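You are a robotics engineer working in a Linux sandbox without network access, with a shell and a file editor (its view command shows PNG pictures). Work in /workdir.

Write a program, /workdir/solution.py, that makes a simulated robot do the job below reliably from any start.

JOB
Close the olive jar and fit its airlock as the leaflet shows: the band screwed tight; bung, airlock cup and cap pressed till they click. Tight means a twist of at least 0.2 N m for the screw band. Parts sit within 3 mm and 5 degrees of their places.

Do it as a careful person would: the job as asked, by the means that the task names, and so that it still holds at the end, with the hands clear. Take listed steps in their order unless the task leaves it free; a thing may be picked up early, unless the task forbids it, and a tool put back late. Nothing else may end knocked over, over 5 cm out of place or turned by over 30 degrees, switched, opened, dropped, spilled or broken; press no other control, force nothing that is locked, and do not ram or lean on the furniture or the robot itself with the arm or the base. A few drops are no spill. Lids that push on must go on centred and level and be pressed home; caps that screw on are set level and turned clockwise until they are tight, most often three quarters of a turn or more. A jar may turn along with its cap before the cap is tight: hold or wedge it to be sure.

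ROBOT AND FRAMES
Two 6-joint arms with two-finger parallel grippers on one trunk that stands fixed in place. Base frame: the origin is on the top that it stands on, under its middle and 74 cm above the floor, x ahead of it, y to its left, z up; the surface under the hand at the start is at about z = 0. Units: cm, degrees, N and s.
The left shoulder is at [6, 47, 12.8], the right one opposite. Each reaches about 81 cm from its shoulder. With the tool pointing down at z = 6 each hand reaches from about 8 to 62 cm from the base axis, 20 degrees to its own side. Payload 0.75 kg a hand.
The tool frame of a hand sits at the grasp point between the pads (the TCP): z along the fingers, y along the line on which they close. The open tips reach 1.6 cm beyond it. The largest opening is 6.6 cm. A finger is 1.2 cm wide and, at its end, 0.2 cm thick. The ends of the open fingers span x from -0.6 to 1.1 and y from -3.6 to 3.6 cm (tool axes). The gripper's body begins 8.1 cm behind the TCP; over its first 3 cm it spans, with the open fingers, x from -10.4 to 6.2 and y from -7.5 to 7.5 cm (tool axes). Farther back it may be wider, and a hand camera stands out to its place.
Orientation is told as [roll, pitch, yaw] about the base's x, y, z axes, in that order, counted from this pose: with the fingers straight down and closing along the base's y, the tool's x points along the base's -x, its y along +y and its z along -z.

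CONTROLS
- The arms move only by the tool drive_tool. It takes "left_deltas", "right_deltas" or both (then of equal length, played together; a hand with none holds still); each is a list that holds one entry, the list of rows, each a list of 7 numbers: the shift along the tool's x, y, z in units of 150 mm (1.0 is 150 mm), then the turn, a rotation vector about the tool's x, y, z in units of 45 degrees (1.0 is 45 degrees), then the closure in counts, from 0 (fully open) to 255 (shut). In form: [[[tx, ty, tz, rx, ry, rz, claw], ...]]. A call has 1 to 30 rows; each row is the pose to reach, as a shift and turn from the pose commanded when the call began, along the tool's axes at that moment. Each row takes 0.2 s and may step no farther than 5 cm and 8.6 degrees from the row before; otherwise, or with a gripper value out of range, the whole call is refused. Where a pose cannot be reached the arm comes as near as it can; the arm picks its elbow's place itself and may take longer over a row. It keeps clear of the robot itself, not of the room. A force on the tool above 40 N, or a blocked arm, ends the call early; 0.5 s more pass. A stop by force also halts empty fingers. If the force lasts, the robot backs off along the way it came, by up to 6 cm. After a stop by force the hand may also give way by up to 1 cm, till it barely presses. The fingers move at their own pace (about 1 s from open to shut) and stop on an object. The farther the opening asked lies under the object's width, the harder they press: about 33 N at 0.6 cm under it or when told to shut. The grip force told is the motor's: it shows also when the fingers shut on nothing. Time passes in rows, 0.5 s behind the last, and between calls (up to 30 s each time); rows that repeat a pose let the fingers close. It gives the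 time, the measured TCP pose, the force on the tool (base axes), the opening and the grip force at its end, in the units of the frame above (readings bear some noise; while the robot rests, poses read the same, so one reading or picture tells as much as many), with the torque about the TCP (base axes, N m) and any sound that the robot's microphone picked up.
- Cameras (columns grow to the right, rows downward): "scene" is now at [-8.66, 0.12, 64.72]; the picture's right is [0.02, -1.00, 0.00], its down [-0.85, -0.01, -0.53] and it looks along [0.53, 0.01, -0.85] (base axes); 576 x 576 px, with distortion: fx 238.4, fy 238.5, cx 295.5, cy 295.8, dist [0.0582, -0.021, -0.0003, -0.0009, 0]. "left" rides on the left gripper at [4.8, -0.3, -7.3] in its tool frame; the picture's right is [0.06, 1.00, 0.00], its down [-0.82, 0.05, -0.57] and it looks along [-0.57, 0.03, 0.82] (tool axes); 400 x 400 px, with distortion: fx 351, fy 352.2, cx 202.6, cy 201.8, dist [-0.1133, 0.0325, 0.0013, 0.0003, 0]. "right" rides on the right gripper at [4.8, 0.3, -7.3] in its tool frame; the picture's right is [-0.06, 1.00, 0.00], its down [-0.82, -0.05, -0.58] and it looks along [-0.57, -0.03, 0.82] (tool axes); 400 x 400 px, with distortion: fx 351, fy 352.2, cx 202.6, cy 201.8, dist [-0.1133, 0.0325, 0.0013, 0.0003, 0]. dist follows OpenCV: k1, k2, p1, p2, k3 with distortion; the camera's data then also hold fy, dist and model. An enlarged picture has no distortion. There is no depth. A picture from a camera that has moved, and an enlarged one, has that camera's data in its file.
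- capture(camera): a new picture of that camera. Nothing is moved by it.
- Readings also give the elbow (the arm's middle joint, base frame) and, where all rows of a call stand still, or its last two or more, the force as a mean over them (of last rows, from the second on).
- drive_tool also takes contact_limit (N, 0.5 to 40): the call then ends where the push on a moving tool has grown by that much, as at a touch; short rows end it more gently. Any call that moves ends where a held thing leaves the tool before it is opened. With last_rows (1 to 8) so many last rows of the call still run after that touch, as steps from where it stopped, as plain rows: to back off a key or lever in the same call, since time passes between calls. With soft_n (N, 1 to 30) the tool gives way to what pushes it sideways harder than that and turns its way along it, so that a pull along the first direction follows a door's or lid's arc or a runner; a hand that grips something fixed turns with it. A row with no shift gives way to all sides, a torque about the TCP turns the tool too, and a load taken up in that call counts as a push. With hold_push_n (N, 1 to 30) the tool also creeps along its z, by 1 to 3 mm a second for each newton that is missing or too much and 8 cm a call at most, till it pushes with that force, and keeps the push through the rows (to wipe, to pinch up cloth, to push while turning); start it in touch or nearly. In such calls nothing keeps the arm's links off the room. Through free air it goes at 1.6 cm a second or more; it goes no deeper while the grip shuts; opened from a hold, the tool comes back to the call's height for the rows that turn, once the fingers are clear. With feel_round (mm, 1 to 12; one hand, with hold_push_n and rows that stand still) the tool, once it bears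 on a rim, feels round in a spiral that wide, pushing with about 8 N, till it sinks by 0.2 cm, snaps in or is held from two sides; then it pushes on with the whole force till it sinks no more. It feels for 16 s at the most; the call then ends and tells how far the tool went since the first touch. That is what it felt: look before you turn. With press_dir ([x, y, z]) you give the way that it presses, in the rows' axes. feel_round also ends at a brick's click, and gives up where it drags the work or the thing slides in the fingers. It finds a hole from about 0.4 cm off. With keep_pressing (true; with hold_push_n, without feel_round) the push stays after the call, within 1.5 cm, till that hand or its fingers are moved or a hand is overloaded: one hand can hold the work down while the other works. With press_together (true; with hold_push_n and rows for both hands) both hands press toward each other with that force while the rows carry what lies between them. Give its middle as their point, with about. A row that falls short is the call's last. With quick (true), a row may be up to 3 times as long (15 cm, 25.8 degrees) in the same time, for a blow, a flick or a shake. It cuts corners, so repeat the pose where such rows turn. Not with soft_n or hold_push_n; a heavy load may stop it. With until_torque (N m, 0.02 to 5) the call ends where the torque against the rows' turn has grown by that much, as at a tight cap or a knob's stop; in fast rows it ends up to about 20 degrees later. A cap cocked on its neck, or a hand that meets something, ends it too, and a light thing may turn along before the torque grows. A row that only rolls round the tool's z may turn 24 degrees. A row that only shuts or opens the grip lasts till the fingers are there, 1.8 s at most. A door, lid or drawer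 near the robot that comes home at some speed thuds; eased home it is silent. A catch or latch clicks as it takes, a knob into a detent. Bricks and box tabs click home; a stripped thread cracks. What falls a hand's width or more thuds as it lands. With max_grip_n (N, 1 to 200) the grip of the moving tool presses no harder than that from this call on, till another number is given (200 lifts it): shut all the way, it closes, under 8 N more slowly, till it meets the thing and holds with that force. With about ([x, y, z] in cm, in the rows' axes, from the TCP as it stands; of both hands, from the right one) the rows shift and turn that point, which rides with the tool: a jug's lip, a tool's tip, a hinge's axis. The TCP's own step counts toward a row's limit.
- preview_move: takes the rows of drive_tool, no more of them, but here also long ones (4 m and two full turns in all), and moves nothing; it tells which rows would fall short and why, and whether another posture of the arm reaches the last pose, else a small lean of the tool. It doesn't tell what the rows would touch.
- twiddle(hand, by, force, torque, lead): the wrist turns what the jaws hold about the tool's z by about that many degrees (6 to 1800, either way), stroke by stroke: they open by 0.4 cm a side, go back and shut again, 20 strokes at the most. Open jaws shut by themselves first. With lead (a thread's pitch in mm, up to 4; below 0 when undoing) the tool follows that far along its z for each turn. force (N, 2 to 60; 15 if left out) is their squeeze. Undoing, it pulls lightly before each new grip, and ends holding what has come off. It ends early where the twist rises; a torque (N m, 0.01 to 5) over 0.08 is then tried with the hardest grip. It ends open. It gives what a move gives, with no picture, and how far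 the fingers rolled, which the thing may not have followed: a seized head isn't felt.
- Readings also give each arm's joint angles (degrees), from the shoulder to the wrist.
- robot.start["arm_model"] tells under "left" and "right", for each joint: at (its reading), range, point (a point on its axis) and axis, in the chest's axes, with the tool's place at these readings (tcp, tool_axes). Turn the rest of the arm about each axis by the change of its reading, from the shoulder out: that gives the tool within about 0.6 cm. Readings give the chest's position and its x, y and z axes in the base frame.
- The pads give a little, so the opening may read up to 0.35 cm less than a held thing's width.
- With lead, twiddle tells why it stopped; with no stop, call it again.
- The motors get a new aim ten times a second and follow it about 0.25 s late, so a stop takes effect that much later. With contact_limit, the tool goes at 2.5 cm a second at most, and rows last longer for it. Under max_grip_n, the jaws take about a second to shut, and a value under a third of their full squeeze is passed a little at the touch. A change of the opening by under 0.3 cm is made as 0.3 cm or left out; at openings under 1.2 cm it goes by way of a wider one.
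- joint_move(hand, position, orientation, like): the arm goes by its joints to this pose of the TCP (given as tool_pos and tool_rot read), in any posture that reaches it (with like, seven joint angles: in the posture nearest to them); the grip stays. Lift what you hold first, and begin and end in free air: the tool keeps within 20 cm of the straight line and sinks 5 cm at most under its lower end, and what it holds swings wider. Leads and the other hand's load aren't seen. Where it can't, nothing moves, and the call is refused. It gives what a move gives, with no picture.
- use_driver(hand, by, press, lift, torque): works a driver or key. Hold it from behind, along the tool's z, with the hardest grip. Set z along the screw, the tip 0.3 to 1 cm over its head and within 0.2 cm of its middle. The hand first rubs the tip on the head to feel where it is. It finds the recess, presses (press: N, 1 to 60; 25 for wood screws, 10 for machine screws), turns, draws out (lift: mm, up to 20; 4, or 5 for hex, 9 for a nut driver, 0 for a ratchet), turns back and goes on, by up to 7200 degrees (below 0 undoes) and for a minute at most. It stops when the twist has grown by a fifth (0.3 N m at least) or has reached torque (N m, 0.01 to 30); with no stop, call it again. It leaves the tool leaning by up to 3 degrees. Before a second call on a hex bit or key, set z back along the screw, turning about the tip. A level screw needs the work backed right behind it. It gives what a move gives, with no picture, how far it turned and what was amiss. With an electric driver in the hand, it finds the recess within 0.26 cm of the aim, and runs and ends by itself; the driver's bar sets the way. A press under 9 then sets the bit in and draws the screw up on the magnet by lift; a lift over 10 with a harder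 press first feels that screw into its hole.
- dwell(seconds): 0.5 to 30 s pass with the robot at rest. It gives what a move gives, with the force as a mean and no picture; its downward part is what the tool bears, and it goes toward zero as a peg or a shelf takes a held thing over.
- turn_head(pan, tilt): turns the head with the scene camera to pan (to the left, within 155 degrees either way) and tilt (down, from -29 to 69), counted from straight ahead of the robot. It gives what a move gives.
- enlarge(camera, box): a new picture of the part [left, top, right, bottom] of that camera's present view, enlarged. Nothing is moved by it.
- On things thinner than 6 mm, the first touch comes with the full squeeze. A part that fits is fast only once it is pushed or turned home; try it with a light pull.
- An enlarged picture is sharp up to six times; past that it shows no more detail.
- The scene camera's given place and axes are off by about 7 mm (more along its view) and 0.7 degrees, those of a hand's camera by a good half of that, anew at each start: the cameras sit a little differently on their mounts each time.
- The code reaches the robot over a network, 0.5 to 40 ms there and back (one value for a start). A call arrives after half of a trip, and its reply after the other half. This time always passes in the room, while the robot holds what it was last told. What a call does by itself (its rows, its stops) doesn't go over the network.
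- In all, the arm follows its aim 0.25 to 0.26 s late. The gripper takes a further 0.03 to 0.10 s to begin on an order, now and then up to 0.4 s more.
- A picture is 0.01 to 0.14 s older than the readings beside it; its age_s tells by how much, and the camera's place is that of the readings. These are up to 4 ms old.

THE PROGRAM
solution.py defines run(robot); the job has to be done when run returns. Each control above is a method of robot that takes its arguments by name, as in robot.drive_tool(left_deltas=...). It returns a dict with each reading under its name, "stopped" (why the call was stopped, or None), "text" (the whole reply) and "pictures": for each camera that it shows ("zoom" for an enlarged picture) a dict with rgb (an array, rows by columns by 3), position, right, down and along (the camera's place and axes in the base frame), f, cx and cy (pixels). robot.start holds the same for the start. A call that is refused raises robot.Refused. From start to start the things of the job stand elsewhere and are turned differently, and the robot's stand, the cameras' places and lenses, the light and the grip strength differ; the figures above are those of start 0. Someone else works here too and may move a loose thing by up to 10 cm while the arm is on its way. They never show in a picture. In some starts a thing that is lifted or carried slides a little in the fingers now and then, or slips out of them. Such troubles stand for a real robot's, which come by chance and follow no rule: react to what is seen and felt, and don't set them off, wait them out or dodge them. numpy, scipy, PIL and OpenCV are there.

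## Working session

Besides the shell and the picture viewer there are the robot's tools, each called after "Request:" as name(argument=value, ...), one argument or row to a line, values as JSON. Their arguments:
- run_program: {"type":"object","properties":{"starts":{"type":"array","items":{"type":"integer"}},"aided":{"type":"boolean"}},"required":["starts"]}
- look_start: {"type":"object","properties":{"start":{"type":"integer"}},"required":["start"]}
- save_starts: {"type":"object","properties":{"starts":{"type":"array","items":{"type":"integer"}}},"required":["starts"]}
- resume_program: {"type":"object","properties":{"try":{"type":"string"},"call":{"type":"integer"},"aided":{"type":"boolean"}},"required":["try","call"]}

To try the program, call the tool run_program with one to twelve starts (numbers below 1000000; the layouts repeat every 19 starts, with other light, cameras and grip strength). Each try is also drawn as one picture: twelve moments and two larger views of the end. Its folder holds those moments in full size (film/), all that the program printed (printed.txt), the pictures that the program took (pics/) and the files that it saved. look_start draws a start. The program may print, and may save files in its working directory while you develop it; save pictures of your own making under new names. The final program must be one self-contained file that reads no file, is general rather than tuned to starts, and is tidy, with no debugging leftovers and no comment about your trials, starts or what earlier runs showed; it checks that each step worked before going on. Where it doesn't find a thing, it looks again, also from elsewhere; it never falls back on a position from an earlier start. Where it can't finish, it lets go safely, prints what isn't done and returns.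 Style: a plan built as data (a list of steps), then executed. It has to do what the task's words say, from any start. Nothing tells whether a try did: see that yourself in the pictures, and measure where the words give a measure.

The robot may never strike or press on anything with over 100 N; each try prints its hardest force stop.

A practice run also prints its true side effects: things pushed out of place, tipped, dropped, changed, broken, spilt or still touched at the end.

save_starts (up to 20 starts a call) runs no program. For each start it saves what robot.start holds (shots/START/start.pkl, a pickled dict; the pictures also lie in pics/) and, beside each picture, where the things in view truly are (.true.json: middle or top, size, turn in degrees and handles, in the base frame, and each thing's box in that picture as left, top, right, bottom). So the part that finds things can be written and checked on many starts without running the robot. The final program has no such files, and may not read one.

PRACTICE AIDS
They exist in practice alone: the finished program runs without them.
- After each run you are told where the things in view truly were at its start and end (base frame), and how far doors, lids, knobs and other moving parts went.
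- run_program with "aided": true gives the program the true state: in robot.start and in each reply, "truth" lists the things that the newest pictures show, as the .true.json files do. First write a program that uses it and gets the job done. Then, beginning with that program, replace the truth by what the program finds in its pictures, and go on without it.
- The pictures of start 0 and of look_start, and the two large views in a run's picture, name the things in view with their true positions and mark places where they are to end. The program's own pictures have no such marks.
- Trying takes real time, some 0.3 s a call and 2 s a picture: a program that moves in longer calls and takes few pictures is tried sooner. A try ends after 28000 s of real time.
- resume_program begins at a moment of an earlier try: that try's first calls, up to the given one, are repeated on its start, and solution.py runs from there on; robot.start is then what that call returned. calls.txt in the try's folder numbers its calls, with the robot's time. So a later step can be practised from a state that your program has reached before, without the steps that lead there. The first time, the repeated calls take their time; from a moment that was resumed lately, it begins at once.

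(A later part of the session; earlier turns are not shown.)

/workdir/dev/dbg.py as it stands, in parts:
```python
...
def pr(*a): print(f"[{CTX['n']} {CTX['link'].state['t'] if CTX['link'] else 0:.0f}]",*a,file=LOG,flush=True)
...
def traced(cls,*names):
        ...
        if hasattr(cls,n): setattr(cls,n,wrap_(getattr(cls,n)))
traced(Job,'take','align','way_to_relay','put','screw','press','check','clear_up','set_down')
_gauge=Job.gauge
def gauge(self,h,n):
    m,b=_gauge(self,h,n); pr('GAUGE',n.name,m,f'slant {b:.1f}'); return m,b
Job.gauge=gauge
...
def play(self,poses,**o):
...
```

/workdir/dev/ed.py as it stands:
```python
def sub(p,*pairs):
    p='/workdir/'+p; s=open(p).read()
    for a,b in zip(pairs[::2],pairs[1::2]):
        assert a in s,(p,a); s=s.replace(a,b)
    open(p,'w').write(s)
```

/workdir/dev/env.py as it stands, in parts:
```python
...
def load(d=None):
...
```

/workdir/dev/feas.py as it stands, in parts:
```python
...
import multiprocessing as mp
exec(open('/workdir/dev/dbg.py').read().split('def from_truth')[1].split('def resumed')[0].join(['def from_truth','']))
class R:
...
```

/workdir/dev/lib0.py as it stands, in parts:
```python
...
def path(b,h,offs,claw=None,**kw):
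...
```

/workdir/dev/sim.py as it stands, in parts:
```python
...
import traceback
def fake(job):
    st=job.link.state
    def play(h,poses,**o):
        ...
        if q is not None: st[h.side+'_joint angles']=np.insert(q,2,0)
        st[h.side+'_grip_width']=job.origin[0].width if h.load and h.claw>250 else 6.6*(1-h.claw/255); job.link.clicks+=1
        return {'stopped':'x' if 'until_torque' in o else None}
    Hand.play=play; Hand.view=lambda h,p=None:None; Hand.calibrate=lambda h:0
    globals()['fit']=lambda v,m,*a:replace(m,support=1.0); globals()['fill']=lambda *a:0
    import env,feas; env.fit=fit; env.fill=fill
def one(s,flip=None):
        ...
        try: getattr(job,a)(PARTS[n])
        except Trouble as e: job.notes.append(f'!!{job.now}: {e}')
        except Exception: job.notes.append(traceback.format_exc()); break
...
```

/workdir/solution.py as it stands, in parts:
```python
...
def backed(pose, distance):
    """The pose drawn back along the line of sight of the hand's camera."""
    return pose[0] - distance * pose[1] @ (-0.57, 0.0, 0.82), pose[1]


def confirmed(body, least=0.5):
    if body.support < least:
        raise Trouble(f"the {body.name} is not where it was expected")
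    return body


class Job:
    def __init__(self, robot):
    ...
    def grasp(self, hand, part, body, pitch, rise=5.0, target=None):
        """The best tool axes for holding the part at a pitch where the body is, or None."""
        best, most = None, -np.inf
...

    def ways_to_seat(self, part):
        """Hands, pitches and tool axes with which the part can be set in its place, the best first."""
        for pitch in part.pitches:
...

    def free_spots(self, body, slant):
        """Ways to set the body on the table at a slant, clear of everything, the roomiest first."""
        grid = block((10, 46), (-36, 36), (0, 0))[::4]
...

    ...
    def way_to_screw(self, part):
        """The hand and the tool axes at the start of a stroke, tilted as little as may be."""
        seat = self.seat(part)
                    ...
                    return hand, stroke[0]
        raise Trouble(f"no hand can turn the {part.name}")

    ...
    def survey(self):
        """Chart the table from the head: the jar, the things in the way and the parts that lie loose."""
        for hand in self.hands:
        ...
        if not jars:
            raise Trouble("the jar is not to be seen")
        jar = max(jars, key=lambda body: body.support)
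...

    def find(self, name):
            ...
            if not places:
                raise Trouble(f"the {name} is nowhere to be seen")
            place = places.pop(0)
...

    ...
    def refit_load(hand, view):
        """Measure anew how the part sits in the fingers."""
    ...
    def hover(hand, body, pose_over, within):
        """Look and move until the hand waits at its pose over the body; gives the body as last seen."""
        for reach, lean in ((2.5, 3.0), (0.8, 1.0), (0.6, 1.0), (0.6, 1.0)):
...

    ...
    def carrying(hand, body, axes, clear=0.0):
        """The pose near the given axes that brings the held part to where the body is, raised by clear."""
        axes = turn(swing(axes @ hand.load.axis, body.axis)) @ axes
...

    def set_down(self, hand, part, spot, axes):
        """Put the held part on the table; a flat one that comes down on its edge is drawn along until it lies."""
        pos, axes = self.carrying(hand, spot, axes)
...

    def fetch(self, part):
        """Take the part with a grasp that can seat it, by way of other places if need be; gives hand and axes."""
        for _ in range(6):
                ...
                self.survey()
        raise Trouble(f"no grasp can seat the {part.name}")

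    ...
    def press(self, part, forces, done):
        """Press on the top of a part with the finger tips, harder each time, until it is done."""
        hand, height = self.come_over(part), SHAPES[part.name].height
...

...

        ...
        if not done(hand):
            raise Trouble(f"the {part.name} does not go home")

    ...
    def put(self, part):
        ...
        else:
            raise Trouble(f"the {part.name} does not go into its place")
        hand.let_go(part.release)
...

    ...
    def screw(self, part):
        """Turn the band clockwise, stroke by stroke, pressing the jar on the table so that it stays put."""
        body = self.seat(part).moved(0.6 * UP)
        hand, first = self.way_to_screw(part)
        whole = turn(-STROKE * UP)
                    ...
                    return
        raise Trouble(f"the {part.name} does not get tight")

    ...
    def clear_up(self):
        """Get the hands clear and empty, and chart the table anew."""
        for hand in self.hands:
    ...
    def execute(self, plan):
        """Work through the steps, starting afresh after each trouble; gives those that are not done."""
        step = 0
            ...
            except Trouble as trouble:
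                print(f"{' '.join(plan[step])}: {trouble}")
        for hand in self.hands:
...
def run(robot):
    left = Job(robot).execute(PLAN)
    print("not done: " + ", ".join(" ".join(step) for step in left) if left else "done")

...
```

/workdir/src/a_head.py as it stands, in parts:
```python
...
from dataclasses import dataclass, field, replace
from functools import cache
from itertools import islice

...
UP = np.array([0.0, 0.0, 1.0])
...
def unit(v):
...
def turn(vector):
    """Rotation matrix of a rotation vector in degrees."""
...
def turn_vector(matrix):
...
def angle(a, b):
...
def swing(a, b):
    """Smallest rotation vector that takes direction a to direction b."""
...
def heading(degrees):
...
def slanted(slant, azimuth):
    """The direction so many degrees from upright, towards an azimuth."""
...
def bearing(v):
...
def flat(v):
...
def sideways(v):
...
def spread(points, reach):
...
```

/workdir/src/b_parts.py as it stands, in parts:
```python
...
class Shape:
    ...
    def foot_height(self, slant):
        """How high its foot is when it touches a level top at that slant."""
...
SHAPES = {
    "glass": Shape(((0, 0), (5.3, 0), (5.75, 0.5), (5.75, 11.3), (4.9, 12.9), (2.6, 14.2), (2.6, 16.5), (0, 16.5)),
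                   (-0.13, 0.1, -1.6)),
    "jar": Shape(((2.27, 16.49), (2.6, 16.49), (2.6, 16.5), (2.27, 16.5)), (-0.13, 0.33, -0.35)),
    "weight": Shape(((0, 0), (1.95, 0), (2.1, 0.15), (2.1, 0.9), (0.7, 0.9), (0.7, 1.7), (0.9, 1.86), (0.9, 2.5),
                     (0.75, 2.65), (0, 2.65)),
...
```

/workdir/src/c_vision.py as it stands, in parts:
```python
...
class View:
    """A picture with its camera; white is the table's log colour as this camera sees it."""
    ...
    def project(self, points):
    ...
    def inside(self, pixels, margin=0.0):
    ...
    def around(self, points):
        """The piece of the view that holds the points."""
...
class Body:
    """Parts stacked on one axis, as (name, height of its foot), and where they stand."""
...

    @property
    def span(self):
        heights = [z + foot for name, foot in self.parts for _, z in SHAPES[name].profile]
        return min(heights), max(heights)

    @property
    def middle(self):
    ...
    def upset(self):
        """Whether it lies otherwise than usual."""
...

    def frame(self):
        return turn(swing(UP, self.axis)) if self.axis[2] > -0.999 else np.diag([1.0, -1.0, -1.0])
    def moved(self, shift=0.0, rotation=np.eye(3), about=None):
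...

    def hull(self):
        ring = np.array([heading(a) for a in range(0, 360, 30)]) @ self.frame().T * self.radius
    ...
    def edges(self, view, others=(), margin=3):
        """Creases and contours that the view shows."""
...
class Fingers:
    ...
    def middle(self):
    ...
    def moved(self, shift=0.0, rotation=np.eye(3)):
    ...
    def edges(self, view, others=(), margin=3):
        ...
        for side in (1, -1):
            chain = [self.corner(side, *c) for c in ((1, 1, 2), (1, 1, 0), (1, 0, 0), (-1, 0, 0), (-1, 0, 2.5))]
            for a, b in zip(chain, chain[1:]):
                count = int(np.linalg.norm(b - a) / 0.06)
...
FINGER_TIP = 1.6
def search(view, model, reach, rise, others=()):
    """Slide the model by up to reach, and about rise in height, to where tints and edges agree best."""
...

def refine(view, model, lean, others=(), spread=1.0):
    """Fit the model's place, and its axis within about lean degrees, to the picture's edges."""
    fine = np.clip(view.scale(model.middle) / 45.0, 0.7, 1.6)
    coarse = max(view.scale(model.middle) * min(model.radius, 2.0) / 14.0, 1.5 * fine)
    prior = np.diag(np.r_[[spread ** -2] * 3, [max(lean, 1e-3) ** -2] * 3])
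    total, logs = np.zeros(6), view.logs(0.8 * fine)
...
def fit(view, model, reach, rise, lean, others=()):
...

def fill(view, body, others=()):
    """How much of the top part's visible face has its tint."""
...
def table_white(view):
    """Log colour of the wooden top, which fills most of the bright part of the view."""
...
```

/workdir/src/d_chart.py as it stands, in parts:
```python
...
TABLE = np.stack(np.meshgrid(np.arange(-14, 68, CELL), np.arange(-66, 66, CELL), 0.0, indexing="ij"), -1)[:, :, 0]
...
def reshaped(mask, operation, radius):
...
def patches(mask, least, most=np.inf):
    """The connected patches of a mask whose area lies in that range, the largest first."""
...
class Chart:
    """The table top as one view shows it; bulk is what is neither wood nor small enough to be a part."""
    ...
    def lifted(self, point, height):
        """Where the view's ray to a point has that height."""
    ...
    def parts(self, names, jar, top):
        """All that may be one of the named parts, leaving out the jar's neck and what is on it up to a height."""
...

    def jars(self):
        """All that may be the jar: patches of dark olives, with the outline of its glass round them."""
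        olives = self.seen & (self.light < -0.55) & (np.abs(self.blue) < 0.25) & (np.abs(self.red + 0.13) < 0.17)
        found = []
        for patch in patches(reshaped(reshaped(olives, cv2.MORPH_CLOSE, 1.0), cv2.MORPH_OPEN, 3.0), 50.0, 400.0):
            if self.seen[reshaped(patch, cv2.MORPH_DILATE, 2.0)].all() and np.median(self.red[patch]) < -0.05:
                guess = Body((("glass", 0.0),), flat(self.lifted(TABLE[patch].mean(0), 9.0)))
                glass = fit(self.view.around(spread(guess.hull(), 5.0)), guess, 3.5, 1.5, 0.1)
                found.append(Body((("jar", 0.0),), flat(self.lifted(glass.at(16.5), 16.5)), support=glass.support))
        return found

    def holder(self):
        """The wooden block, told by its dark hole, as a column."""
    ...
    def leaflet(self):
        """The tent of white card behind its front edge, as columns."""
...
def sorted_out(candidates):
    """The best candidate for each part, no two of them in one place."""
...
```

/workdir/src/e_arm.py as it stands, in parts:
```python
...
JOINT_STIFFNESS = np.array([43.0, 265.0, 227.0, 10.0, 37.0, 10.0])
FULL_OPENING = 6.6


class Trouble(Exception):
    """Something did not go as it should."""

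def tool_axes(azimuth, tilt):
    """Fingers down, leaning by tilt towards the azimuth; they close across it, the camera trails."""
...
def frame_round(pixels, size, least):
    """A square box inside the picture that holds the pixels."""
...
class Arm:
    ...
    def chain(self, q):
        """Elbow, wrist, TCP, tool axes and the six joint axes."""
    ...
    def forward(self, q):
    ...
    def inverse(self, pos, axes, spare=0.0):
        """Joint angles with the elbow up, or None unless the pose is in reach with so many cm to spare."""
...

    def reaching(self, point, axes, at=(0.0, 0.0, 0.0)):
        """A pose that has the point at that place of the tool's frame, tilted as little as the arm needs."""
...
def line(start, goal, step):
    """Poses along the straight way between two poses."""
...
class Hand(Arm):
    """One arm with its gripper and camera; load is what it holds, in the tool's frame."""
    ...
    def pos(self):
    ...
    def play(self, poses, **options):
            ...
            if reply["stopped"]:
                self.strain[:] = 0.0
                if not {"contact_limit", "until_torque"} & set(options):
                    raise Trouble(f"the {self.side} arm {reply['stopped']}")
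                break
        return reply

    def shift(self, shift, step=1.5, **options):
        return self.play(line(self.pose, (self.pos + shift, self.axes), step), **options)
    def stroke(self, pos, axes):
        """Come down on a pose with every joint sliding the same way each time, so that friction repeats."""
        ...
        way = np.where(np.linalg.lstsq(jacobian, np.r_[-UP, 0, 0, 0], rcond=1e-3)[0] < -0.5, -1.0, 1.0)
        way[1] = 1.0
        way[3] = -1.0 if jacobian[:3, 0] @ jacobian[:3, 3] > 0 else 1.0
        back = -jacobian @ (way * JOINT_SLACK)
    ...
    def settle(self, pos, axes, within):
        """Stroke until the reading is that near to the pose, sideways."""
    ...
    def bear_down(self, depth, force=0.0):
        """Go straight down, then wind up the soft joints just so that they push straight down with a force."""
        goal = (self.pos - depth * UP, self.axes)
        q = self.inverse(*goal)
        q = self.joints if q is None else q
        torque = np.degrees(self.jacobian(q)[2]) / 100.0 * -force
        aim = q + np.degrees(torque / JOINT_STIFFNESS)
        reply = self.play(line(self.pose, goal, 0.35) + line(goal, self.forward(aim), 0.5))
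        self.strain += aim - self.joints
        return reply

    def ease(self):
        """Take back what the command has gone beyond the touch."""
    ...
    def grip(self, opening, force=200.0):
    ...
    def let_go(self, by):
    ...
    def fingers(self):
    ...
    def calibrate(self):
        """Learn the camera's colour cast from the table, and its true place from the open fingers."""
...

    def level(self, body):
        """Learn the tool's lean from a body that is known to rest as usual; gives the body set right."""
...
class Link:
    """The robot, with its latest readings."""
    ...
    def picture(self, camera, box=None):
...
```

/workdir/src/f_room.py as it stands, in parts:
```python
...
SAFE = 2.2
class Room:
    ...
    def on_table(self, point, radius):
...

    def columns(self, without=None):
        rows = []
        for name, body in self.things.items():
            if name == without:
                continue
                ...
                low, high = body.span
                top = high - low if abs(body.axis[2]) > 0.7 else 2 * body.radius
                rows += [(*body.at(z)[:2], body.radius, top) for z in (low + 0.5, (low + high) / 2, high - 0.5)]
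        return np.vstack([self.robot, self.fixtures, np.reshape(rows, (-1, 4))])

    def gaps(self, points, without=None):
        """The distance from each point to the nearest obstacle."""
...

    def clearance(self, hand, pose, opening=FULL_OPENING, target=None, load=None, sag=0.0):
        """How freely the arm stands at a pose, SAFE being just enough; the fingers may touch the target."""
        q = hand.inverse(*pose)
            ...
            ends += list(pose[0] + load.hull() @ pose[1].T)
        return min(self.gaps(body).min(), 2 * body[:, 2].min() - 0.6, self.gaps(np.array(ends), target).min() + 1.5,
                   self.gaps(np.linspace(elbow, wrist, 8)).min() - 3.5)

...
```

View /workdir/m1.png

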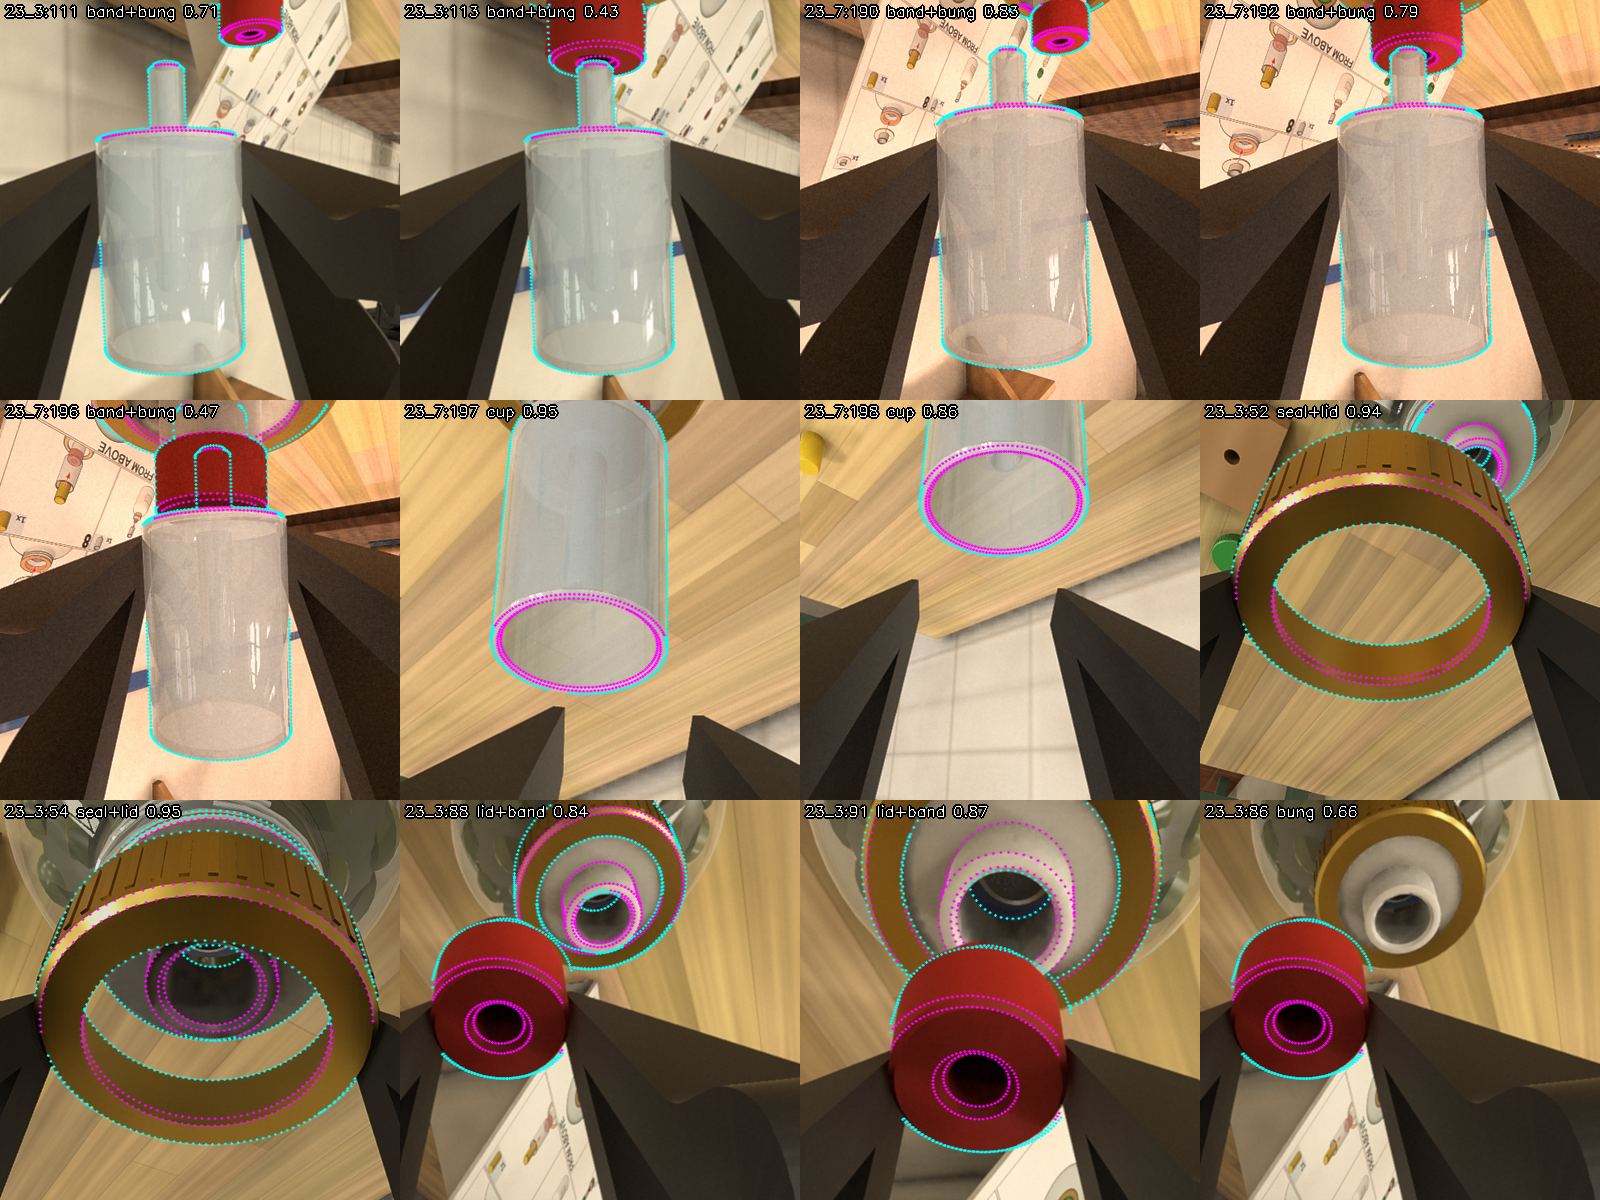

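```bash
cd /workdir; cut -c1-170 runs/023_start11/log.txt | awk '/\] put band/{f=1} /\] screw band/{f=0} f' | grep -v "fit#.*moved \[ *-\?0\.0.*sup 0\.[89]" | grep -v -E "clear_up|STOP stopped.*force on" | head -70; grep -h -E "TRUE.*cup|thud|left the tool" runs/023_start3/log.txt | tail -8 | cut -c1-120
```

```text
[108 201] put band
[120 238] take right band
[123 249]   fit#58 band moved [0.4  0.82 0.16] turn [-1.82  0.65  0.  ] at [39.86 -2.08  0.16] sup 0.97 fill 0.69 
[125 252]   fit#59 band moved [-0.23 -0.15  0.04] turn [-0.07 -0.07  0.  ] at [39.72 -1.98  0.31] sup 0.97 fill 0.73 
[134 268] align right band
[135 268]    TRUE band [ 0.6 -6.2 27.8] tilt 4 yaw 111.0
[135 268]   fit#64 seal+lid moved [-0.15  0.98  0.58] turn [ 0.33  0.01 -0.  ] at [28.14 -5.04  0.65] sup 0.88 fill 0.98 rel [ 0.56 -6.64  0.  ]
[138 274]    TRUE band [ 0.1  0.5 19.8] tilt 2 yaw 111.0
[138 274]   fit#66 seal+lid moved [-0.25 -0.38 -0.39] turn [-0.  0.  0.] at [27.9  -5.58  0.22] sup 0.93 fill 0.90 rel [0.27 0.38 0.  ]
[140 278]    TRUE band [-0.2  0.  19.2] tilt 3 yaw 111.0
[140 278]   fit#68 seal+lid moved [ 0.1  -0.   -0.03] turn [0. 0. 0.] at [28.   -5.58  0.19] sup 0.80 fill 0.79 rel [-0.16 -0.01  0.  ]
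[142 281]    TRUE weight [ 0.   0.  14.4] tilt 0; band [ 0.   0.1 19.3] tilt 3 yaw 111.0
[142 281]   fit#69 band moved [-0.    0.01 -0.02] turn [ 0.07 -0.07  0.  ] at [28.06 -5.57 18.69] sup 0.99 fill 0.92 
[147 293] bear 2.07 0.0 went [-0.04  0.06 -1.18] F [-1.3, -3.1, 16.5]
[149 294]    TRUE seal [ 0.  -0.1 16.3] tilt 0; lid [-0.1  0.  17.2] tilt 0; band [-0.2  0.1 17.4] tilt 4 yaw 110.0
[149 294]   fit#72 seal+lid moved [ 0.03 -0.15  0.09] turn [ 0.  0. -0.] at [28.02 -5.71  0.26] sup 0.49 fill 0.78 rel [-0.11  0.12  0.  ]
[149 294] GAUGE band [-0.07 -0.03  1.4 ] slant 1.6
[150 296] align right band
[151 296]    TRUE band [-0.2  0.  18.2] tilt 5 yaw 110.0
[151 296]   fit#74 seal+lid moved [ 0.03 -0.12  0.08] turn [ 0.42  0.23 -0.  ] at [27.95 -5.56  0.25] sup 0.66 fill 0.76 rel [-0.14 -0.04  0.  ]
[154 302]    TRUE band [ 0.   0.  19.4] tilt 2 yaw 110.0
[156 305]    TRUE band [-0.1  0.1 19.3] tilt 2 yaw 110.0
[159 312] bear 1.98 0.0 went [ 0.05  0.27 -1.34] F [0.9, 2.5, 12.7]
[161 313]    TRUE band [ 0.   0.3 17.3] tilt 15 yaw 112.0
[161 313]   fit#79 band moved [0.14 0.19 0.31] turn [1.03 0.09 0.01] at [28.18 -5.18 16.77] sup 0.43 fill 0.65 
[161 313]   fit#80 band moved [0.14 0.2  0.3 ] turn [1.07 0.06 0.01] at [28.18 -5.18 16.77] sup 0.42 fill 0.65 
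[161 313] TROUBLE the band is not where it was expected
[165 321]    TRUE band [ -0.4 -37.2  31.2] tilt 38 yaw 66.0
[168 321] SURVEY jar[28.95 -6.93]s0:0.86 bung[ 54.41 -35.62]s0:0.97 cap[ 22.76 -28.73]s0:0.96 float[  7.71 -20.87]s0:0.93 cup[ 49.79 -16.36]s90:0.93 fix 142
[168 321] set_down right band
[173 354] put band
[173 354] take left band
[185 382] align left band
[186 382]    TRUE band [-4.4  1.8 27.3] tilt 2 yaw -139.0
[186 382]   fit#89 seal+lid moved [-0.71  1.02  0.02] turn [ 0.12  0.05 -0.  ] at [28.22 -5.87  0.02] sup 0.25 fill 0.94 rel [-4.34  1.73  0.  ]
[186 382] TROUBLE the lid is not where it was expected
[190 390]    TRUE band [ 0.  49.3 30. ] tilt 30 yaw -84.0
[193 390] SURVEY jar[28.94 -6.93]s0:0.87 bung[ 54.41 -35.62]s0:0.97 cap[ 22.76 -28.73]s0:0.96 cup[ 49.79 -16.35]s90:0.93 float[  7.71 -20.87]s0:0.93 fix 142
[193 390] set_down left band
[198 420] put band
[198 420] take left band
[200 424]   fit#93 band moved [-0.11 -0.06 -0.32] turn [-0.05  0.04 -0.  ] at [39.47 -2.26  0.45] sup 0.93 fill 0.80 
[202 427]   fit#94 band moved [ 0.11  0.05 -0.  ] turn [ 0.12 -0.07  0.  ] at [39.58 -2.2   0.44] sup 0.97 fill 0.75 
[206 432]   fit#95 band moved [ 0.1  -0.03  0.02] turn [ 0.07  0.01 -0.  ] at [39.17 -1.8   2.33] sup 0.98 fill 0.88 
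[207 436] STOP stopped in row 7 (left hand): the held thing left the tool; the commanded pose is now the measured one
[207 436] TROUBLE the left arm stopped in row 7 (left hand): the held thing left the tool; the commanded pose is now the measured one
[215 444] SURVEY jar[28.95 -6.93]s0:0.87 bung[ 54.42 -35.63]s0:0.97 cap[ 22.76 -28.73]s0:0.96 float[  7.71 -20.87]s0:0.93 cup[ 49.81 -16.36]s90:0.92 fix 142
[215 444] put band
[217 468] way_to_relay band
[217 468] take left band
[220 488]   fit#100 band moved [-1.42  0.04 -0.04] turn [-0.13 -0.32  0.  ] at [37.21 -1.47 -0.04] sup 0.92 fill 0.91 
[224 494]   fit#102 band moved [-0.    0.03  0.01] turn [-0.03  0.01  0.  ] at [37.25 -1.47 -0.03] sup 0.96 fill 0.96 
[228 498] set_down left band
[233 508] take left band
[244 529] align left band
[245 529]    TRUE band [-3.9  1.  27.4] tilt 7 yaw 138.0
[245 529]   fit#109 seal+lid moved [-0.71  0.85 -0.09] turn [ 0.12  0.04 -0.  ] at [28.23 -6.04 -0.09] sup 0.55 fill 0.98 rel [-3.84  1.06  0.  ]
[248 534]    TRUE band [-0.2 -0.2 19.4] tilt 0 yaw 137.0
[251 542] bear 2.14 0.0 went [ 0.11  0.01 -1.88] F [3.8, -5.2, 13.3]
[253 543]    TRUE weight [-0.1  0.  14.4] tilt 0; lid [-0.1 -0.1 17.2] tilt 0; band [ 0.   0.  16.8] tilt 0 yaw 131.0
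[253 543]   fit#112 band moved [-0.07  0.12  0.08] turn [ 0.07  0.63 -0.  ] at [28.34 -6.01 15.91] sup 0.79 fill 0.72 
[253 543]   fit#113 seal+lid moved [-0.07  0.    0.1 ] turn [-0. -0.  0.] at [28.24 -6.14  0.  ] sup 0.71 fill 0.94 rel [0.1  0.13 0.  ]
[253 543] GAUGE band [0.1  0.13 0.64] slant 0.1
[318 613]    TRUE lid [ 0.   0.1 17.2] tilt 0; cup [ -1.2 -45.5  31.6] tilt 60
[338 653]    TRUE cup [ -1.1 -45.5  31.5] tilt 63
[360 693]    TRUE cup [ -1.1 -45.6  31.4] tilt 60
[382 732]    TRUE cup [ -1.  -45.4  31.7] tilt 61
[401 769] STOP stopped in row 4 (right hand): the held thing left the tool; the commanded pose is now the measured one
[401 769] TROUBLE the right arm stopped in row 4 (right hand): the held thing left the tool; the commanded pose is now t
[436 847] STOP stopped in row 5 (right hand): the held thing left the tool; the commanded pose is now the measured one
[436 847] TROUBLE the right arm stopped in row 5 (right hand): the held thing left the tool; the commanded pose is now t
```

```bash
cd /workdir/dev; cat > t21.py <<'E'
from env import *
import re,multiprocessing as mp
def one(d):
    S=load(d); T={}; out=[]
    for l in open(d+'/log.txt'):
        if 'TRUE' in l:
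            for m in re.finditer(r'(\w+) \[([^\]]*)\] tilt (\d+)',l): T[m[1]]=(np.array(m[2].split(),float),int(m[3]))
        m=re.search(r'fit#(\d+) ',l)
        if m and 'rel [' in l:
            s=S[int(m[1])]; h=s['others'][0]; b=s['body']
            if h.name not in T or b.support<.6 or h.support<.75 or h.pos[2]-b.pos[2]<PARTS[h.name].entry+.3: continue
            r=[refine(s['view'],b,le,[h],.4) for le in (1.5,4)]
            out.append((h.name,s['args'][0]>2,T[h.name][1],angle(h.axis,b.axis),*[angle(h.axis,x.axis) for x in r]))
    return out
if __name__=='__main__':
    with mp.Pool(2) as p: R=sum(p.map(one,sorted(glob.glob('/workdir/runs/023*'))),[])
    for n in PARTS:
        for first in (True,False):
            a=np.array([r[2:] for r in R if r[0]==n and r[1]==first])
            if len(a): print(n,'first' if first else 'close',len(a),'true mean',a[:,0].mean().round(1),'rms',np.sqrt(((a[:,1:]-a[:,:1])**2).mean(0)),'max',np.abs(a[:,1:]-a[:,:1]).max(0))
E
OMP_NUM_THREADS=1 python3 t21.py
```

```text
weight first 8 true mean 3.1 rms [0.34 0.5  0.81] max [0.62 0.91 1.7 ]
weight close 12 true mean 0.5 rms [0.51 0.55 1.02] max [0.84 1.02 2.14]
seal first 5 true mean 4.0 rms [0.31 0.38 0.41] max [0.4  0.62 0.65]
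seal close 8 true mean 0.4 rms [0.44 0.44 0.55] max [0.71 0.73 1.04]
lid first 5 true mean 3.6 rms [0.5  0.52 0.89] max [0.75 0.82 1.81]
lid close 7 true mean 0.7 rms [0.63 0.58 0.68] max [0.91 0.97 1.23]
band first 10 true mean 3.4 rms [0.92 0.55 2.31] max [2.38 1.   6.69]
band close 19 true mean 1.0 rms [1.3  0.81 0.77] max [2.95 1.83 1.41]
bung first 9 true mean 2.8 rms [1.63 1.57 1.57] max [4.78 4.33 4.3 ]
bung close 17 true mean 2.2 rms [3.18 3.05 3.03] max [11.83 11.57 11.56]
cup first 3 true mean 3.7 rms [2.26 1.25 0.86] max [2.74 1.48 0.94]
cup close 4 true mean 1.8 rms [1.71 1.35 1.34] max [2.65 2.38 2.36]
float first 10 true mean 2.0 rms [0.45 0.45 0.54] max [0.81 0.97 0.99]
float close 18 true mean 1.7 rms [2.24 2.18 2.18] max [6.89 7.12 7.15]
cap first 1 true mean 9.0 rms [0.42 0.48 0.48] max [0.42 0.48 0.48]
cap close 1 true mean 0.0 rms [0.35 0.95 0.97] max [0.35 0.95 0.97]
```

```bash
cd /workdir; cp -r src src_023; cd dev; cat > /tmp/e.py <<'E'
import sys; sys.path.insert(0,'/workdir/dev')
from ed import sub
sub('src/c_vision.py',
'''def refine(view, model, lean, others=(), spread=1.0):
    """Fit the model's place, and its axis within about lean degrees, to the picture's edges."""''',
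'''def refine(view, model, lean, others=(), within=1.0):
    """Fit the model to the picture's edges: its place within about so many cm, its axis within about lean degrees."""''',
'np.diag(np.r_[[spread ** -2] * 3, [max(lean, 1e-3) ** -2] * 3])','np.diag(np.r_[np.ones(3) * within, [lean] * 3] ** -2.0)',
'''def fill(view''','''def best_fit(view, guesses, reach, lean, others=()):
    """The first guess's fit if it is a good one, else the best of them all."""
    best = fit(view, guesses[0], reach, 0.7 * reach, 3.0, others)
    most = best.support + 0.08
    for guess in guesses:
        if most > 0.88:
            break
        body = fit(view, guess, 1.5, 1.0, lean, others)
        if body.support > most and fill(view, body, others) > 0.5:
            best, most = body, body.support
    return best


def fill(view''')
sub('src/d_chart.py',
'''    def jars(self):
        """All that may be the jar: patches of dark olives, with the outline of its glass round them."""
        olives = self.seen & (self.light < -0.55) & (np.abs(self.blue) < 0.25) & (np.abs(self.red + 0.13) < 0.17)
        found = []
        for patch in patches(reshaped(reshaped(olives, cv2.MORPH_CLOSE, 1.0), cv2.MORPH_OPEN, 3.0), 50.0, 400.0):
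            if self.seen[reshaped(patch, cv2.MORPH_DILATE, 2.0)].all() and np.median(self.red[patch]) < -0.05:
                guess = Body((("glass", 0.0),), flat(self.lifted(TABLE[patch].mean(0), 9.0)))
                glass = fit(self.view.around(spread(guess.hull(), 5.0)), guess, 3.5, 1.5, 0.1)
                found.append(Body((("jar", 0.0),), flat(self.lifted(glass.at(16.5), 16.5)), support=glass.support))
        return found
''','''    def jars(self, known):
        """All that may be the jar: the outline of its glass round a patch of dark olives or a known place."""
        olives = self.seen & (self.light < -0.55) & (np.abs(self.blue) < 0.25) & (np.abs(self.red + 0.13) < 0.17)
        olives = reshaped(reshaped(olives, cv2.MORPH_CLOSE, 1.0), cv2.MORPH_OPEN, 3.0)
        places = [flat(self.lifted(TABLE[patch].mean(0), 9.0)) for patch in patches(olives, 50.0, 400.0)
                  if self.seen[reshaped(patch, cv2.MORPH_DILATE, 2.0)].all() and np.median(self.red[patch]) < -0.05]
        found = []
        for place in places + known:
            guess = Body((("glass", 0.0),), place)
            if self.view.inside(self.view.project(guess.hull())).mean() > 0.9:
                glass = fit(self.view.around(spread(guess.hull(), 5.0)), guess, 3.5, 1.5, 0.1)
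                found.append(Body((("jar", 0.0),), flat(self.lifted(glass.at(16.5), 16.5)), support=glass.support))
        return [jar for jar in found if jar.support > 0.55]
''')
sub('src/e_arm.py',
'''    def reaching(self''','''    def glide(self, pose, point, step, count, resting):
        """Poses that shift and turn a point of the tool by equal steps, as well as may be with some joints at rest.

        The big joints have so much friction that they would not follow small changes anyway."""
        q, poses = self.inverse(*pose), []
        if q is None:
            raise Trouble(f"the {self.side} arm is at the end of its reach")
        lever, moving = (point - pose[0]) @ pose[1], np.delete(np.arange(6), resting)
        for _ in range(4 * count):
            axes, jacobian = self.forward(q)[1], self.jacobian(q)
            jacobian[:3] += np.radians(np.cross(jacobian[3:].T, axes @ lever).T)
            weight = np.diag([1.0, 1.0, 1.0 if len(moving) > 4 else 0.0, 0.0, 0.0, 0.0])
            weight[3:, 3:] = 0.1 * (np.eye(3) - 0.95 * np.outer(axes[:, 1], axes[:, 1]))
            q[moving] += np.linalg.lstsq(weight @ jacobian[:, moving], weight @ step / 4, rcond=1e-4)[0]
            poses.append(self.forward(q))
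        return poses[3::4]

    def reaching(self''',
'''                self.strain[:] = 0.0
                if not {"contact_limit", "until_torque"} & set(options):
                    raise Trouble(f"the {self.side} arm {reply['stopped']}")
''','''                self.strain[:] = 0.0
                if "left the tool" in reply["stopped"]:
                    self.load = None
                    raise Trouble(f"the {self.side} hand has lost what it held")
                if not {"contact_limit", "until_torque"} & set(options):
                    raise Trouble(f"the {self.side} arm {reply['stopped']}")
''',
'''        goal = (self.pos - depth * UP, self.axes)
        q = self.inverse(*goal)
        q = self.joints if q is None else q
        torque = np.degrees(self.jacobian(q)[2]) / 100.0 * -force
        aim = q + np.degrees(torque / JOINT_STIFFNESS)
        reply = self.play(line(self.pose, goal, 0.35) + line(goal, self.forward(aim), 0.5))
        self.strain += aim - self.joints
        return reply
''','''        down, count = np.r_[-UP, 0, 0, 0], int(abs(depth) / 0.35) + 1
        rising = np.linalg.lstsq(self.jacobian(self.joints), down, rcond=1e-3)[0][SHOULDER] < 0
        point = self.held.middle if self.load else self.fingers().middle
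        way = self.glide(self.pose, point, down * depth / count, count, [SHOULDER] if rising else [])
        q = self.inverse(*way[-1])
        q = self.joints if q is None else q
        torque = np.degrees(self.jacobian(q)[2]) / 100.0 * -force
        aim = q + np.degrees(torque / JOINT_STIFFNESS)
        self.play(way + line(way[-1], self.forward(aim), 0.5))
        self.strain += aim - self.joints

    def twist(self, point, degrees, torque):
        """Turn clockwise about a point, up to a torque; gives how far it went."""
        before = bearing(self.axes[:, 1])
        way = self.glide(self.pose, point, np.r_[0, 0, 0, -UP * degrees / 30], 30, [SHOULDER, ELBOW])
        stopped = self.play(way, until_torque=torque)["stopped"]
        return (before - bearing(self.axes[:, 1]) + 90.0) % 360.0 - 90.0, bool(stopped)
''',
'        way[1] = 1.0\n','        way[SHOULDER] = 1.0\n',
'FULL_OPENING = 6.6\n','SHOULDER, ELBOW = 1, 2\nFULL_OPENING = 6.6\n',
'''    def level(self, body):''','''    def refit_load(self, view, others=()):
        """Measure anew how the part sits in the fingers, in which it may have slid or swung."""
        pads, hinge = self.pos + (FINGER_TIP - 0.4) * self.axes[:, 2], self.axes[:, 1]
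        guesses = [self.held.moved(0.0, turn(swung * hinge), pads) for swung in (0, 13, -13, 26, -26, 40, -40)]
        self.held = confirmed(best_fit(view, guesses, 0.7, 8.0, others), 0.55)
        return self.held

    def level(self, body):''',
'''def tool_axes(''','''def confirmed(body, least=0.5):
    if body.support < least:
        raise Trouble(f"the {body.name} is not where it was expected")
    return body


def tool_axes(''')
sub('src/f_room.py',
'''                top = high - low if abs(body.axis[2]) > 0.7 else 2 * body.radius
''','''                top = np.ptp(body.hull()[:, 2]) if body.loose else body.hull()[:, 2].max()
''')
sub('src/c_vision.py','''    def frame(self):''','''    @property
    def loose(self):
        """Whether it is down on the table rather than on the jar."""
        return self.pos[2] < 8.0

    def frame(self):''')
E
python3 /tmp/e.py
cat > ../src/g_plan.py <<'E'


# ---------------------------------------------------------------- the plan

@dataclass(frozen=True)
class Part:
    """How a part is held and where it belongs."""
    name: str
    seat: float                 # height of its foot above the jar's when it is home
    entry: float                # the same where it first meets what lies below
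    sits_on: tuple              # what the camera aims by; it goes into or over the last of them
    pinch: float                # where the pads take it, above its foot
    width: float                # how wide it is there
    upset: tuple                # pinch and width when it has fallen over
    force: float                # the grip
    push: float = 0.0           # the push with which it is set in
    short: float = 0.0          # how far above its seat the hand stops
    proud: float = 0.4          # how high it may still stand when it is let go
    play: float = 0.4           # how far off the axis it may be then
    askew: float = 8.0          # how far from upright it may be once it is let go
    release: float = 1.0        # how far the fingers open to let it go
    tips: float = 0.0           # the opening with which the finger tips press on its top
    aside: float = 0.0          # the pinch's distance from its axis
    bite: float = 0.4           # how far the finger tips pass the pinch
    past: tuple = (0.5, 3.3, 11.0)      # where in the tool's frame the camera sees the jar's top past it
    look: tuple = (1.6, 0.0)            # how far above its entry and how far back it waits for a close look
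    pitches: tuple = (15, 20, 25, 30, 10, 5, 0)     # angles between its axis and the tool, the best first

    def suiting(self, body):
        """The hold for the way the body lies."""
        return replace(self, pinch=self.upset[0], width=self.upset[1], force=8.0) if body.upset else self

    def pose(self, body, axes, clear=0.0):
        """The TCP's pose for holding the body, raised by clear."""
        pinch = body.at(self.pinch) + self.aside * axes[:, 1]
        return pinch - (FINGER_TIP - self.bite) * axes[:, 2] + clear * UP, axes


PARTS = {part.name: part for part in (
    Part("weight", 13.08, 16.5, ("jar",), 1.9, 1.8, (0.45, 4.2), 30.0,
         proud=0.6, play=0.2, askew=5.0, release=0.6, pitches=(5, 10, 15, 0, 20)),
    Part("seal", 15.9, 16.5, ("jar",), 0.75, 0.7, (0.2, 0.7), 8.0,
         push=6.0, proud=1.0, play=0.45, askew=12.0, release=0.8, tips=4.2, aside=2.24),
    Part("lid", 16.1, 16.7, ("seal",), 1.65, 2.58, (0.69, 5.2), 30.0,
         push=4.0, play=0.3, tips=2.0),
    Part("band", 15.27, 16.9, ("seal", "lid"), 0.85, 6.0, (0.45, 6.0), 30.0,
         short=0.65, proud=1.05, play=0.3, askew=5.0, past=(-3.0, 0.0, 6.5),
         pitches=(5, 0, 10, -10, -15, -20, 15, 20, 25)),
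    Part("bung", 17.1, 18.3, ("band", "lid"), 1.9, 2.8, (1.7, 2.8), 8.0,
         short=0.3, proud=0.8, askew=12.0, tips=1.7),
    Part("cup", 17.9, 19.7, ("bung",), 2.45, 3.6, (2.6, 3.6), 15.0,
         short=0.1, proud=1.2, release=1.5, tips=3.15, bite=0.8, past=(-1.0, 4.5, 11.0), look=(0.6, 2.0),
         pitches=(55, 60)),
    Part("float", 20.35, 24.9, ("bung", "cup"), 3.1, 2.2, (2.0, 2.2), 8.0,
         short=2.15, proud=2.8, play=0.13, askew=5.0, release=0.4),
    Part("cap", 23.98, 24.9, ("bung", "cup"), 0.8, 4.18, (0.3, 4.18), 8.0,
         push=3.0, proud=0.7, tips=2.5),
)}

PLAN = [
    ("put", "weight"),
    ("put", "seal"), ("flatten", "seal"),
    ("put", "lid"), ("flatten", "lid"),
    ("put", "band"), ("screw", "band"),
    ("put", "bung"), ("click", "bung"),
    ("put", "cup"), ("click", "cup"),
    ("put", "float"),
    ("put", "cap"), ("click", "cap"),
]
E
cat > ../src/h_job.py <<'E'


# ---------------------------------------------------------------- the job

IN_VIEW = np.array([-1.0, 0.0, 7.5])    # where in the tool's frame an empty hand has what it looks at
TILTS = range(-40, 51, 5)               # how far the tool can lean just above the table
HOVER = 0.45                            # how far above its entry a part is brought into line
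PLACE_LIMIT = 0.29                      # how far from its place a part may end
STROKE, SCREW_PUSH, SCREW_TORQUE, THREAD = 100.0, 10.0, 0.28, 450.0
TROUBLES = 24


def backed(pose, distance):
    """The pose drawn back along the line of sight of the hand's camera."""
    return pose[0] - distance * pose[1] @ (-0.57, 0.0, 0.82), pose[1]


def resting(body, slant):
    """The body set on the table at a slant, under where it is."""
    laid = replace(body, pos=SHAPES[body.name].foot_height(slant) * UP, axis=slanted(slant, bearing(body.axis)))
    return laid.moved(flat(body.middle - laid.middle))


class Job:
    def __init__(self, robot):
        self.link = Link(robot)
        self.hands = self.link.hands
        self.room = Room(self.hands)
        self.placed, self.hold = [], None
        self.clicks, self.turned = 0, 0.0
        self.sightings = {}             # where each hand last saw the jar, for their readings differ

    @property
    def jar(self):
        return self.room.things["jar"]

    def seat(self, part):
        return Body(((part.name, 0.0),), self.jar.at(part.seat))

    def stack(self, *names):
        return Body(tuple((name, PARTS[name].seat if name in PARTS else 0.0) for name in names), self.jar.pos)

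    def nearest(self, point):
        return sorted(self.hands, key=lambda hand: np.linalg.norm(hand.shoulder - point))

    # -- choosing hands and grasps

    def grasp(self, hand, part, body, pitch, rise=5.0, margin=0.0):
        """The best tool axes for holding the part at a pitch where the body is, or None."""
        best, most = None, -np.inf
        first = bearing(body.axis if sideways(body.axis) > 0.02 else body.pos - hand.shoulder)
        for azimuth in first + np.arange(0, 360, 180 if sideways(body.axis) > 0.4 else 15):
            axes = body.frame() @ tool_axes(azimuth, pitch)
            poses = [part.pose(body, axes, clear) for clear in (0.0, rise / 2, rise)]
            if any(hand.inverse(*pose, spare=2.0 + 1.5 * margin) is None for pose in poses[::-2]):
                continue
            joints = hand.inverse(*poses[0])
            opening, touched = min(part.width + 2.2, FULL_OPENING), (part.name, None if body.loose else "jar")
            free = min(self.room.clearance(hand, pose, opening, touched, margin=margin) for pose in poses)
            merit = min(free, 4.0) - 0.005 * abs(joints[5]) - 0.02 * abs(joints[3])
            if free > SAFE and merit > most:
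                best, most = axes, merit
        return best

    def ways_to_seat(self, part):
        """Hands, pitches and tool axes with which the part can be set in its place, the best first."""
        for pitch in part.pitches:
            for hand in self.nearest(self.jar.pos):
                axes = self.grasp(hand, part, self.seat(part), pitch, part.entry - part.seat + 2.0)
                if axes is not None:
                    yield hand, pitch, axes

    def free_spots(self, body, slant):
        """Ways to set the body on the table at a slant, clear of everything, the roomiest first."""
        grid = np.array([(x, y, 0.0) for x in range(10, 47, 5) for y in range(-35, 36, 5)])
        gaps = self.room.gaps(grid, [body.name])
        merit = np.minimum(gaps, 13.0) - 0.04 * np.linalg.norm(grid - body.middle, axis=1)
        for spot in grid[[i for i in np.argsort(-merit) if gaps[i] > 7.0]]:
            for azimuth in range(0, 360, 30 if slant else 360):
                yield resting(replace(body, axis=slanted(90.0, azimuth)), slant).moved_to(spot)

    def way_down(self, part, body, holders, takers=()):
        """How one of the holders, as (hand, pitch), can set the body down: as nearly as usual as may be, and where
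        one of the takers can grasp it."""
        usual = SHAPES[part.name].rests[0]
        for slant in range(usual, 181, 5):
            able = [(hand, pitch) for hand, pitch in holders
                    if any(TILTS[0] <= (pitch + side * slant + 180) % 360 - 180 <= TILTS[-1] for side in (1, -1))]
            for spot in self.free_spots(body, slant) if able else ():
                if not takers or any(self.grasp(hand, part, spot, pitch, margin=1.0) is not None for hand, pitch in takers):
                    for hand, pitch in able[:8]:
                        axes = self.grasp(hand, part, spot, pitch)
                        if axes is not None:
                            return hand, pitch, spot, axes
            if able and takers:
                break
        raise Trouble(f"no hand can bring the {part.name} to a better place")

    def way_to_relay(self, part, body):
        """How to bring a part nearer to being seated: right way up, or within reach of a hand that can."""
        pitches = dict.fromkeys((tilt + side * round(body.slant) + 180) % 360 - 180
                                for tilt in sorted(TILTS, key=abs) for side in (1, -1))
        grasps = {(hand, pitch): self.grasp(hand, part, body, pitch) for pitch in pitches for hand in self.hands}
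        holders = [holder for holder, axes in grasps.items() if axes is not None]
        takers = [] if body.upset else [way[:2] for way in islice(self.ways_to_seat(part), 6)]
        hand, pitch, spot, axes = self.way_down(part, body, holders, takers)
        return hand, grasps[hand, pitch], spot, axes

    def way_to_screw(self, part):
        """The hand and the tool axes at the start of a stroke, tilted as little as may be."""
        seat = self.seat(part).moved(part.short * UP)
        for tilt in range(0, 45, 2):
            for hand in self.nearest(seat.pos):
                ends = [tool_axes(bearing(seat.pos - hand.shoulder) + side * STROKE / 2, tilt) for side in (1, -1)]
                poses = [part.pose(seat, axes, clear) for axes in ends for clear in (0.0, 3.0)]
                if all(hand.inverse(*pose, spare=0.8) is not None
                       and self.room.clearance(hand, pose, touched=["jar"]) > SAFE for pose in poses):
                    return hand, ends[0]
        raise Trouble(f"no hand can turn the {part.name}")

    # -- getting about

    def travel(self, hand, goal):
        for other in self.hands:
            if other is not hand:
                self.park(other)
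        high = hand.reaching(goal[0] + 2.0 * UP, goal[1])
        hand.play(self.room.route(hand, high) + line(high, (goal[0], high[1]), 0.8))

    def park(self, hand):
        if not hand.parked:
            hand.play(self.room.route(hand, hand.home))

    # -- looking

    def head_charts(self, places):
        """Charts of the whole table and of the parts of it round the places."""
        whole = View(self.link.picture("scene"))
        whole.white = table_white(whole)
        boxes = [frame_round(whole.project([(x, y, 0.0)]), whole.size, 200) for x, y in places]
        return [Chart(whole)] + [Chart(View(self.link.picture("scene", box), whole.white)) for box in boxes]

    def hand_charts(self, places):
        """Charts of the table round the places, one after the other, as a hand sees it from high above."""
        for place in (np.array([x, y, 0.0]) for x, y in places):
            hand = self.nearest(place)[0]
            way = flat(place - hand.shoulder)
            out = np.clip(sideways(way) - 2.0, 22.0, 42.0)
            tilt = np.degrees(np.arctan2(sideways(way) - out + 5.0, 35.0)) - 23.0
            self.travel(hand, (flat(hand.shoulder) + out * unit(way) + 30.0 * UP, tool_axes(bearing(way), tilt)))
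            yield Chart(hand.view())

    def survey(self):
        """Chart the table from the head: the jar, the things in the way and the parts that lie loose."""
        for hand in self.hands:
            self.park(hand)
        whole, *near = self.head_charts([(24.0, y) for y in (0.0, 28.0, -28.0)])
        known = [flat(self.jar.pos)] if self.room.things else []
        for charts in chain([[whole, *near]], ([chart] for chart in self.hand_charts([(25, 0), (40, 10), (40, -10)]))):
            jars = [jar for chart in charts for jar in chart.jars(known) if self.room.on_table(jar.pos, 6.0)]
            if jars:
                break
        else:
            raise Trouble("the jar is not to be seen")
        jar = max(jars, key=lambda body: body.support)
        self.sightings = {hand: pos for hand, pos in self.sightings.items() if sideways(pos - jar.pos) < 2.5}
        holders = [column for chart in near for column in chart.holder() if self.room.on_table(column, 2.0)]
        self.room.fixtures = np.reshape(whole.leaflet() + holders, (-1, 4))
        loose = [body for chart in near for body in chart.parts(PARTS, jar, self.room.stack_top)]
        self.room.things = {"jar": jar, **sorted_out(loose)}

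    def find(self, name):
        """Where the part lies; if that is not known, the head looks to the table's ends and the hands all over it."""
        def charts():
            yield from self.head_charts([(x, y) for x in (6.0, 48.0) for y in (30.0, -30.0)])[1:]
            yield from self.hand_charts([1.4 * self.jar.pos[:2]] + [(x, y) for x in (12, 42) for y in (12, -12, 40, -40)])

        for chart in charts() if name not in self.room.things else ():
            seen = chart.parts([n for n in PARTS if n not in self.placed], self.jar, self.room.stack_top)
            self.room.things = {**sorted_out(seen), **self.room.things}
            if name in self.room.things:
                break
        if name not in self.room.things:
            raise Trouble(f"the {name} is nowhere to be seen")
        return self.room.things[name]

    @staticmethod
    def sight(hand, body, reach, lean):
        """Measure a body near where it is expected, and what the hand holds, in one picture; gives body and view."""
        points = [spread(body.hull(), 0.8 * reach + 0.2)] + ([spread(hand.held.hull(), 0.5)] if hand.load else [])
        view = hand.view(np.vstack(points))
        held = [hand.refit_load(view)] if hand.load else []
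        return fit(view, body, reach, min(0.6 * reach, 1.0), lean, held), view

    def sight_jar(self, hand, stack, reach, lean, least=0.5):
        """Measure the jar's place by what is stacked on it, and the tool's lean by its axis."""
        self.jar.pos = self.sightings[hand] = hand.level(confirmed(self.sight(hand, stack, reach, lean)[0], least)).pos
        return replace(stack, pos=self.jar.pos)

    def hover(self, hand, body, pose_over, within):
        """Look and move until the hand waits at its pose over the body; gives the body as last seen."""
        for reach in (1.2, 0.6, 0.6, 0.6):
            hand.settle(*pose_over(body), within / 2)
            body = confirmed(self.sight(hand, body, reach, 1.0)[0])
            if sideways(pose_over(body)[0] - hand.pos) < within:
                break
        return body

    def gauge(self, hand, part):
        """The part as it is on the jar, how far that is from its seat and how far from upright.

        What it sits on is measured in the same picture, if that shows well."""
        body, stack = hand.held or self.seat(part), self.stack(*part.sits_on)
        view = hand.view(np.vstack([spread(body.hull(), 0.8 if hand.load else 1.5), spread(stack.hull(), 0.5)]))
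        if hand.load:
            body = hand.refit_load(view, [stack])
        else:
            raised = body.moved((part.entry - part.seat) * UP)
            guesses = [body, raised] + [raised.moved(0.0, turn(20.0 * heading(a))) for a in range(0, 360, 90)]
            body = best_fit(view, guesses, 0.8, 12.0, [stack])
            body.support *= fill(view, body, [stack]) > 0.4
        seen = fit(view, stack, 0.5, 0.3, 0.5, [body])
        if seen.support > 0.7 and fill(view, seen, [body]) > 0.7:
            stack = seen
        return body, body.pos - stack.at(part.seat), angle(body.axis, stack.axis)

    def come_over(self, part):
        """Have an empty hand look down on a part's place on the jar from close by."""
        height = part.seat + SHAPES[part.name].height
        hand = min(self.hands, key=lambda h: np.linalg.norm(h.pos - self.jar.at(height)))
        if hand.axes[2, 2] < -0.8 and np.linalg.norm(hand.pos - self.jar.at(height)) < 10.0:
            hand.stroke(*hand.pose)
            return hand
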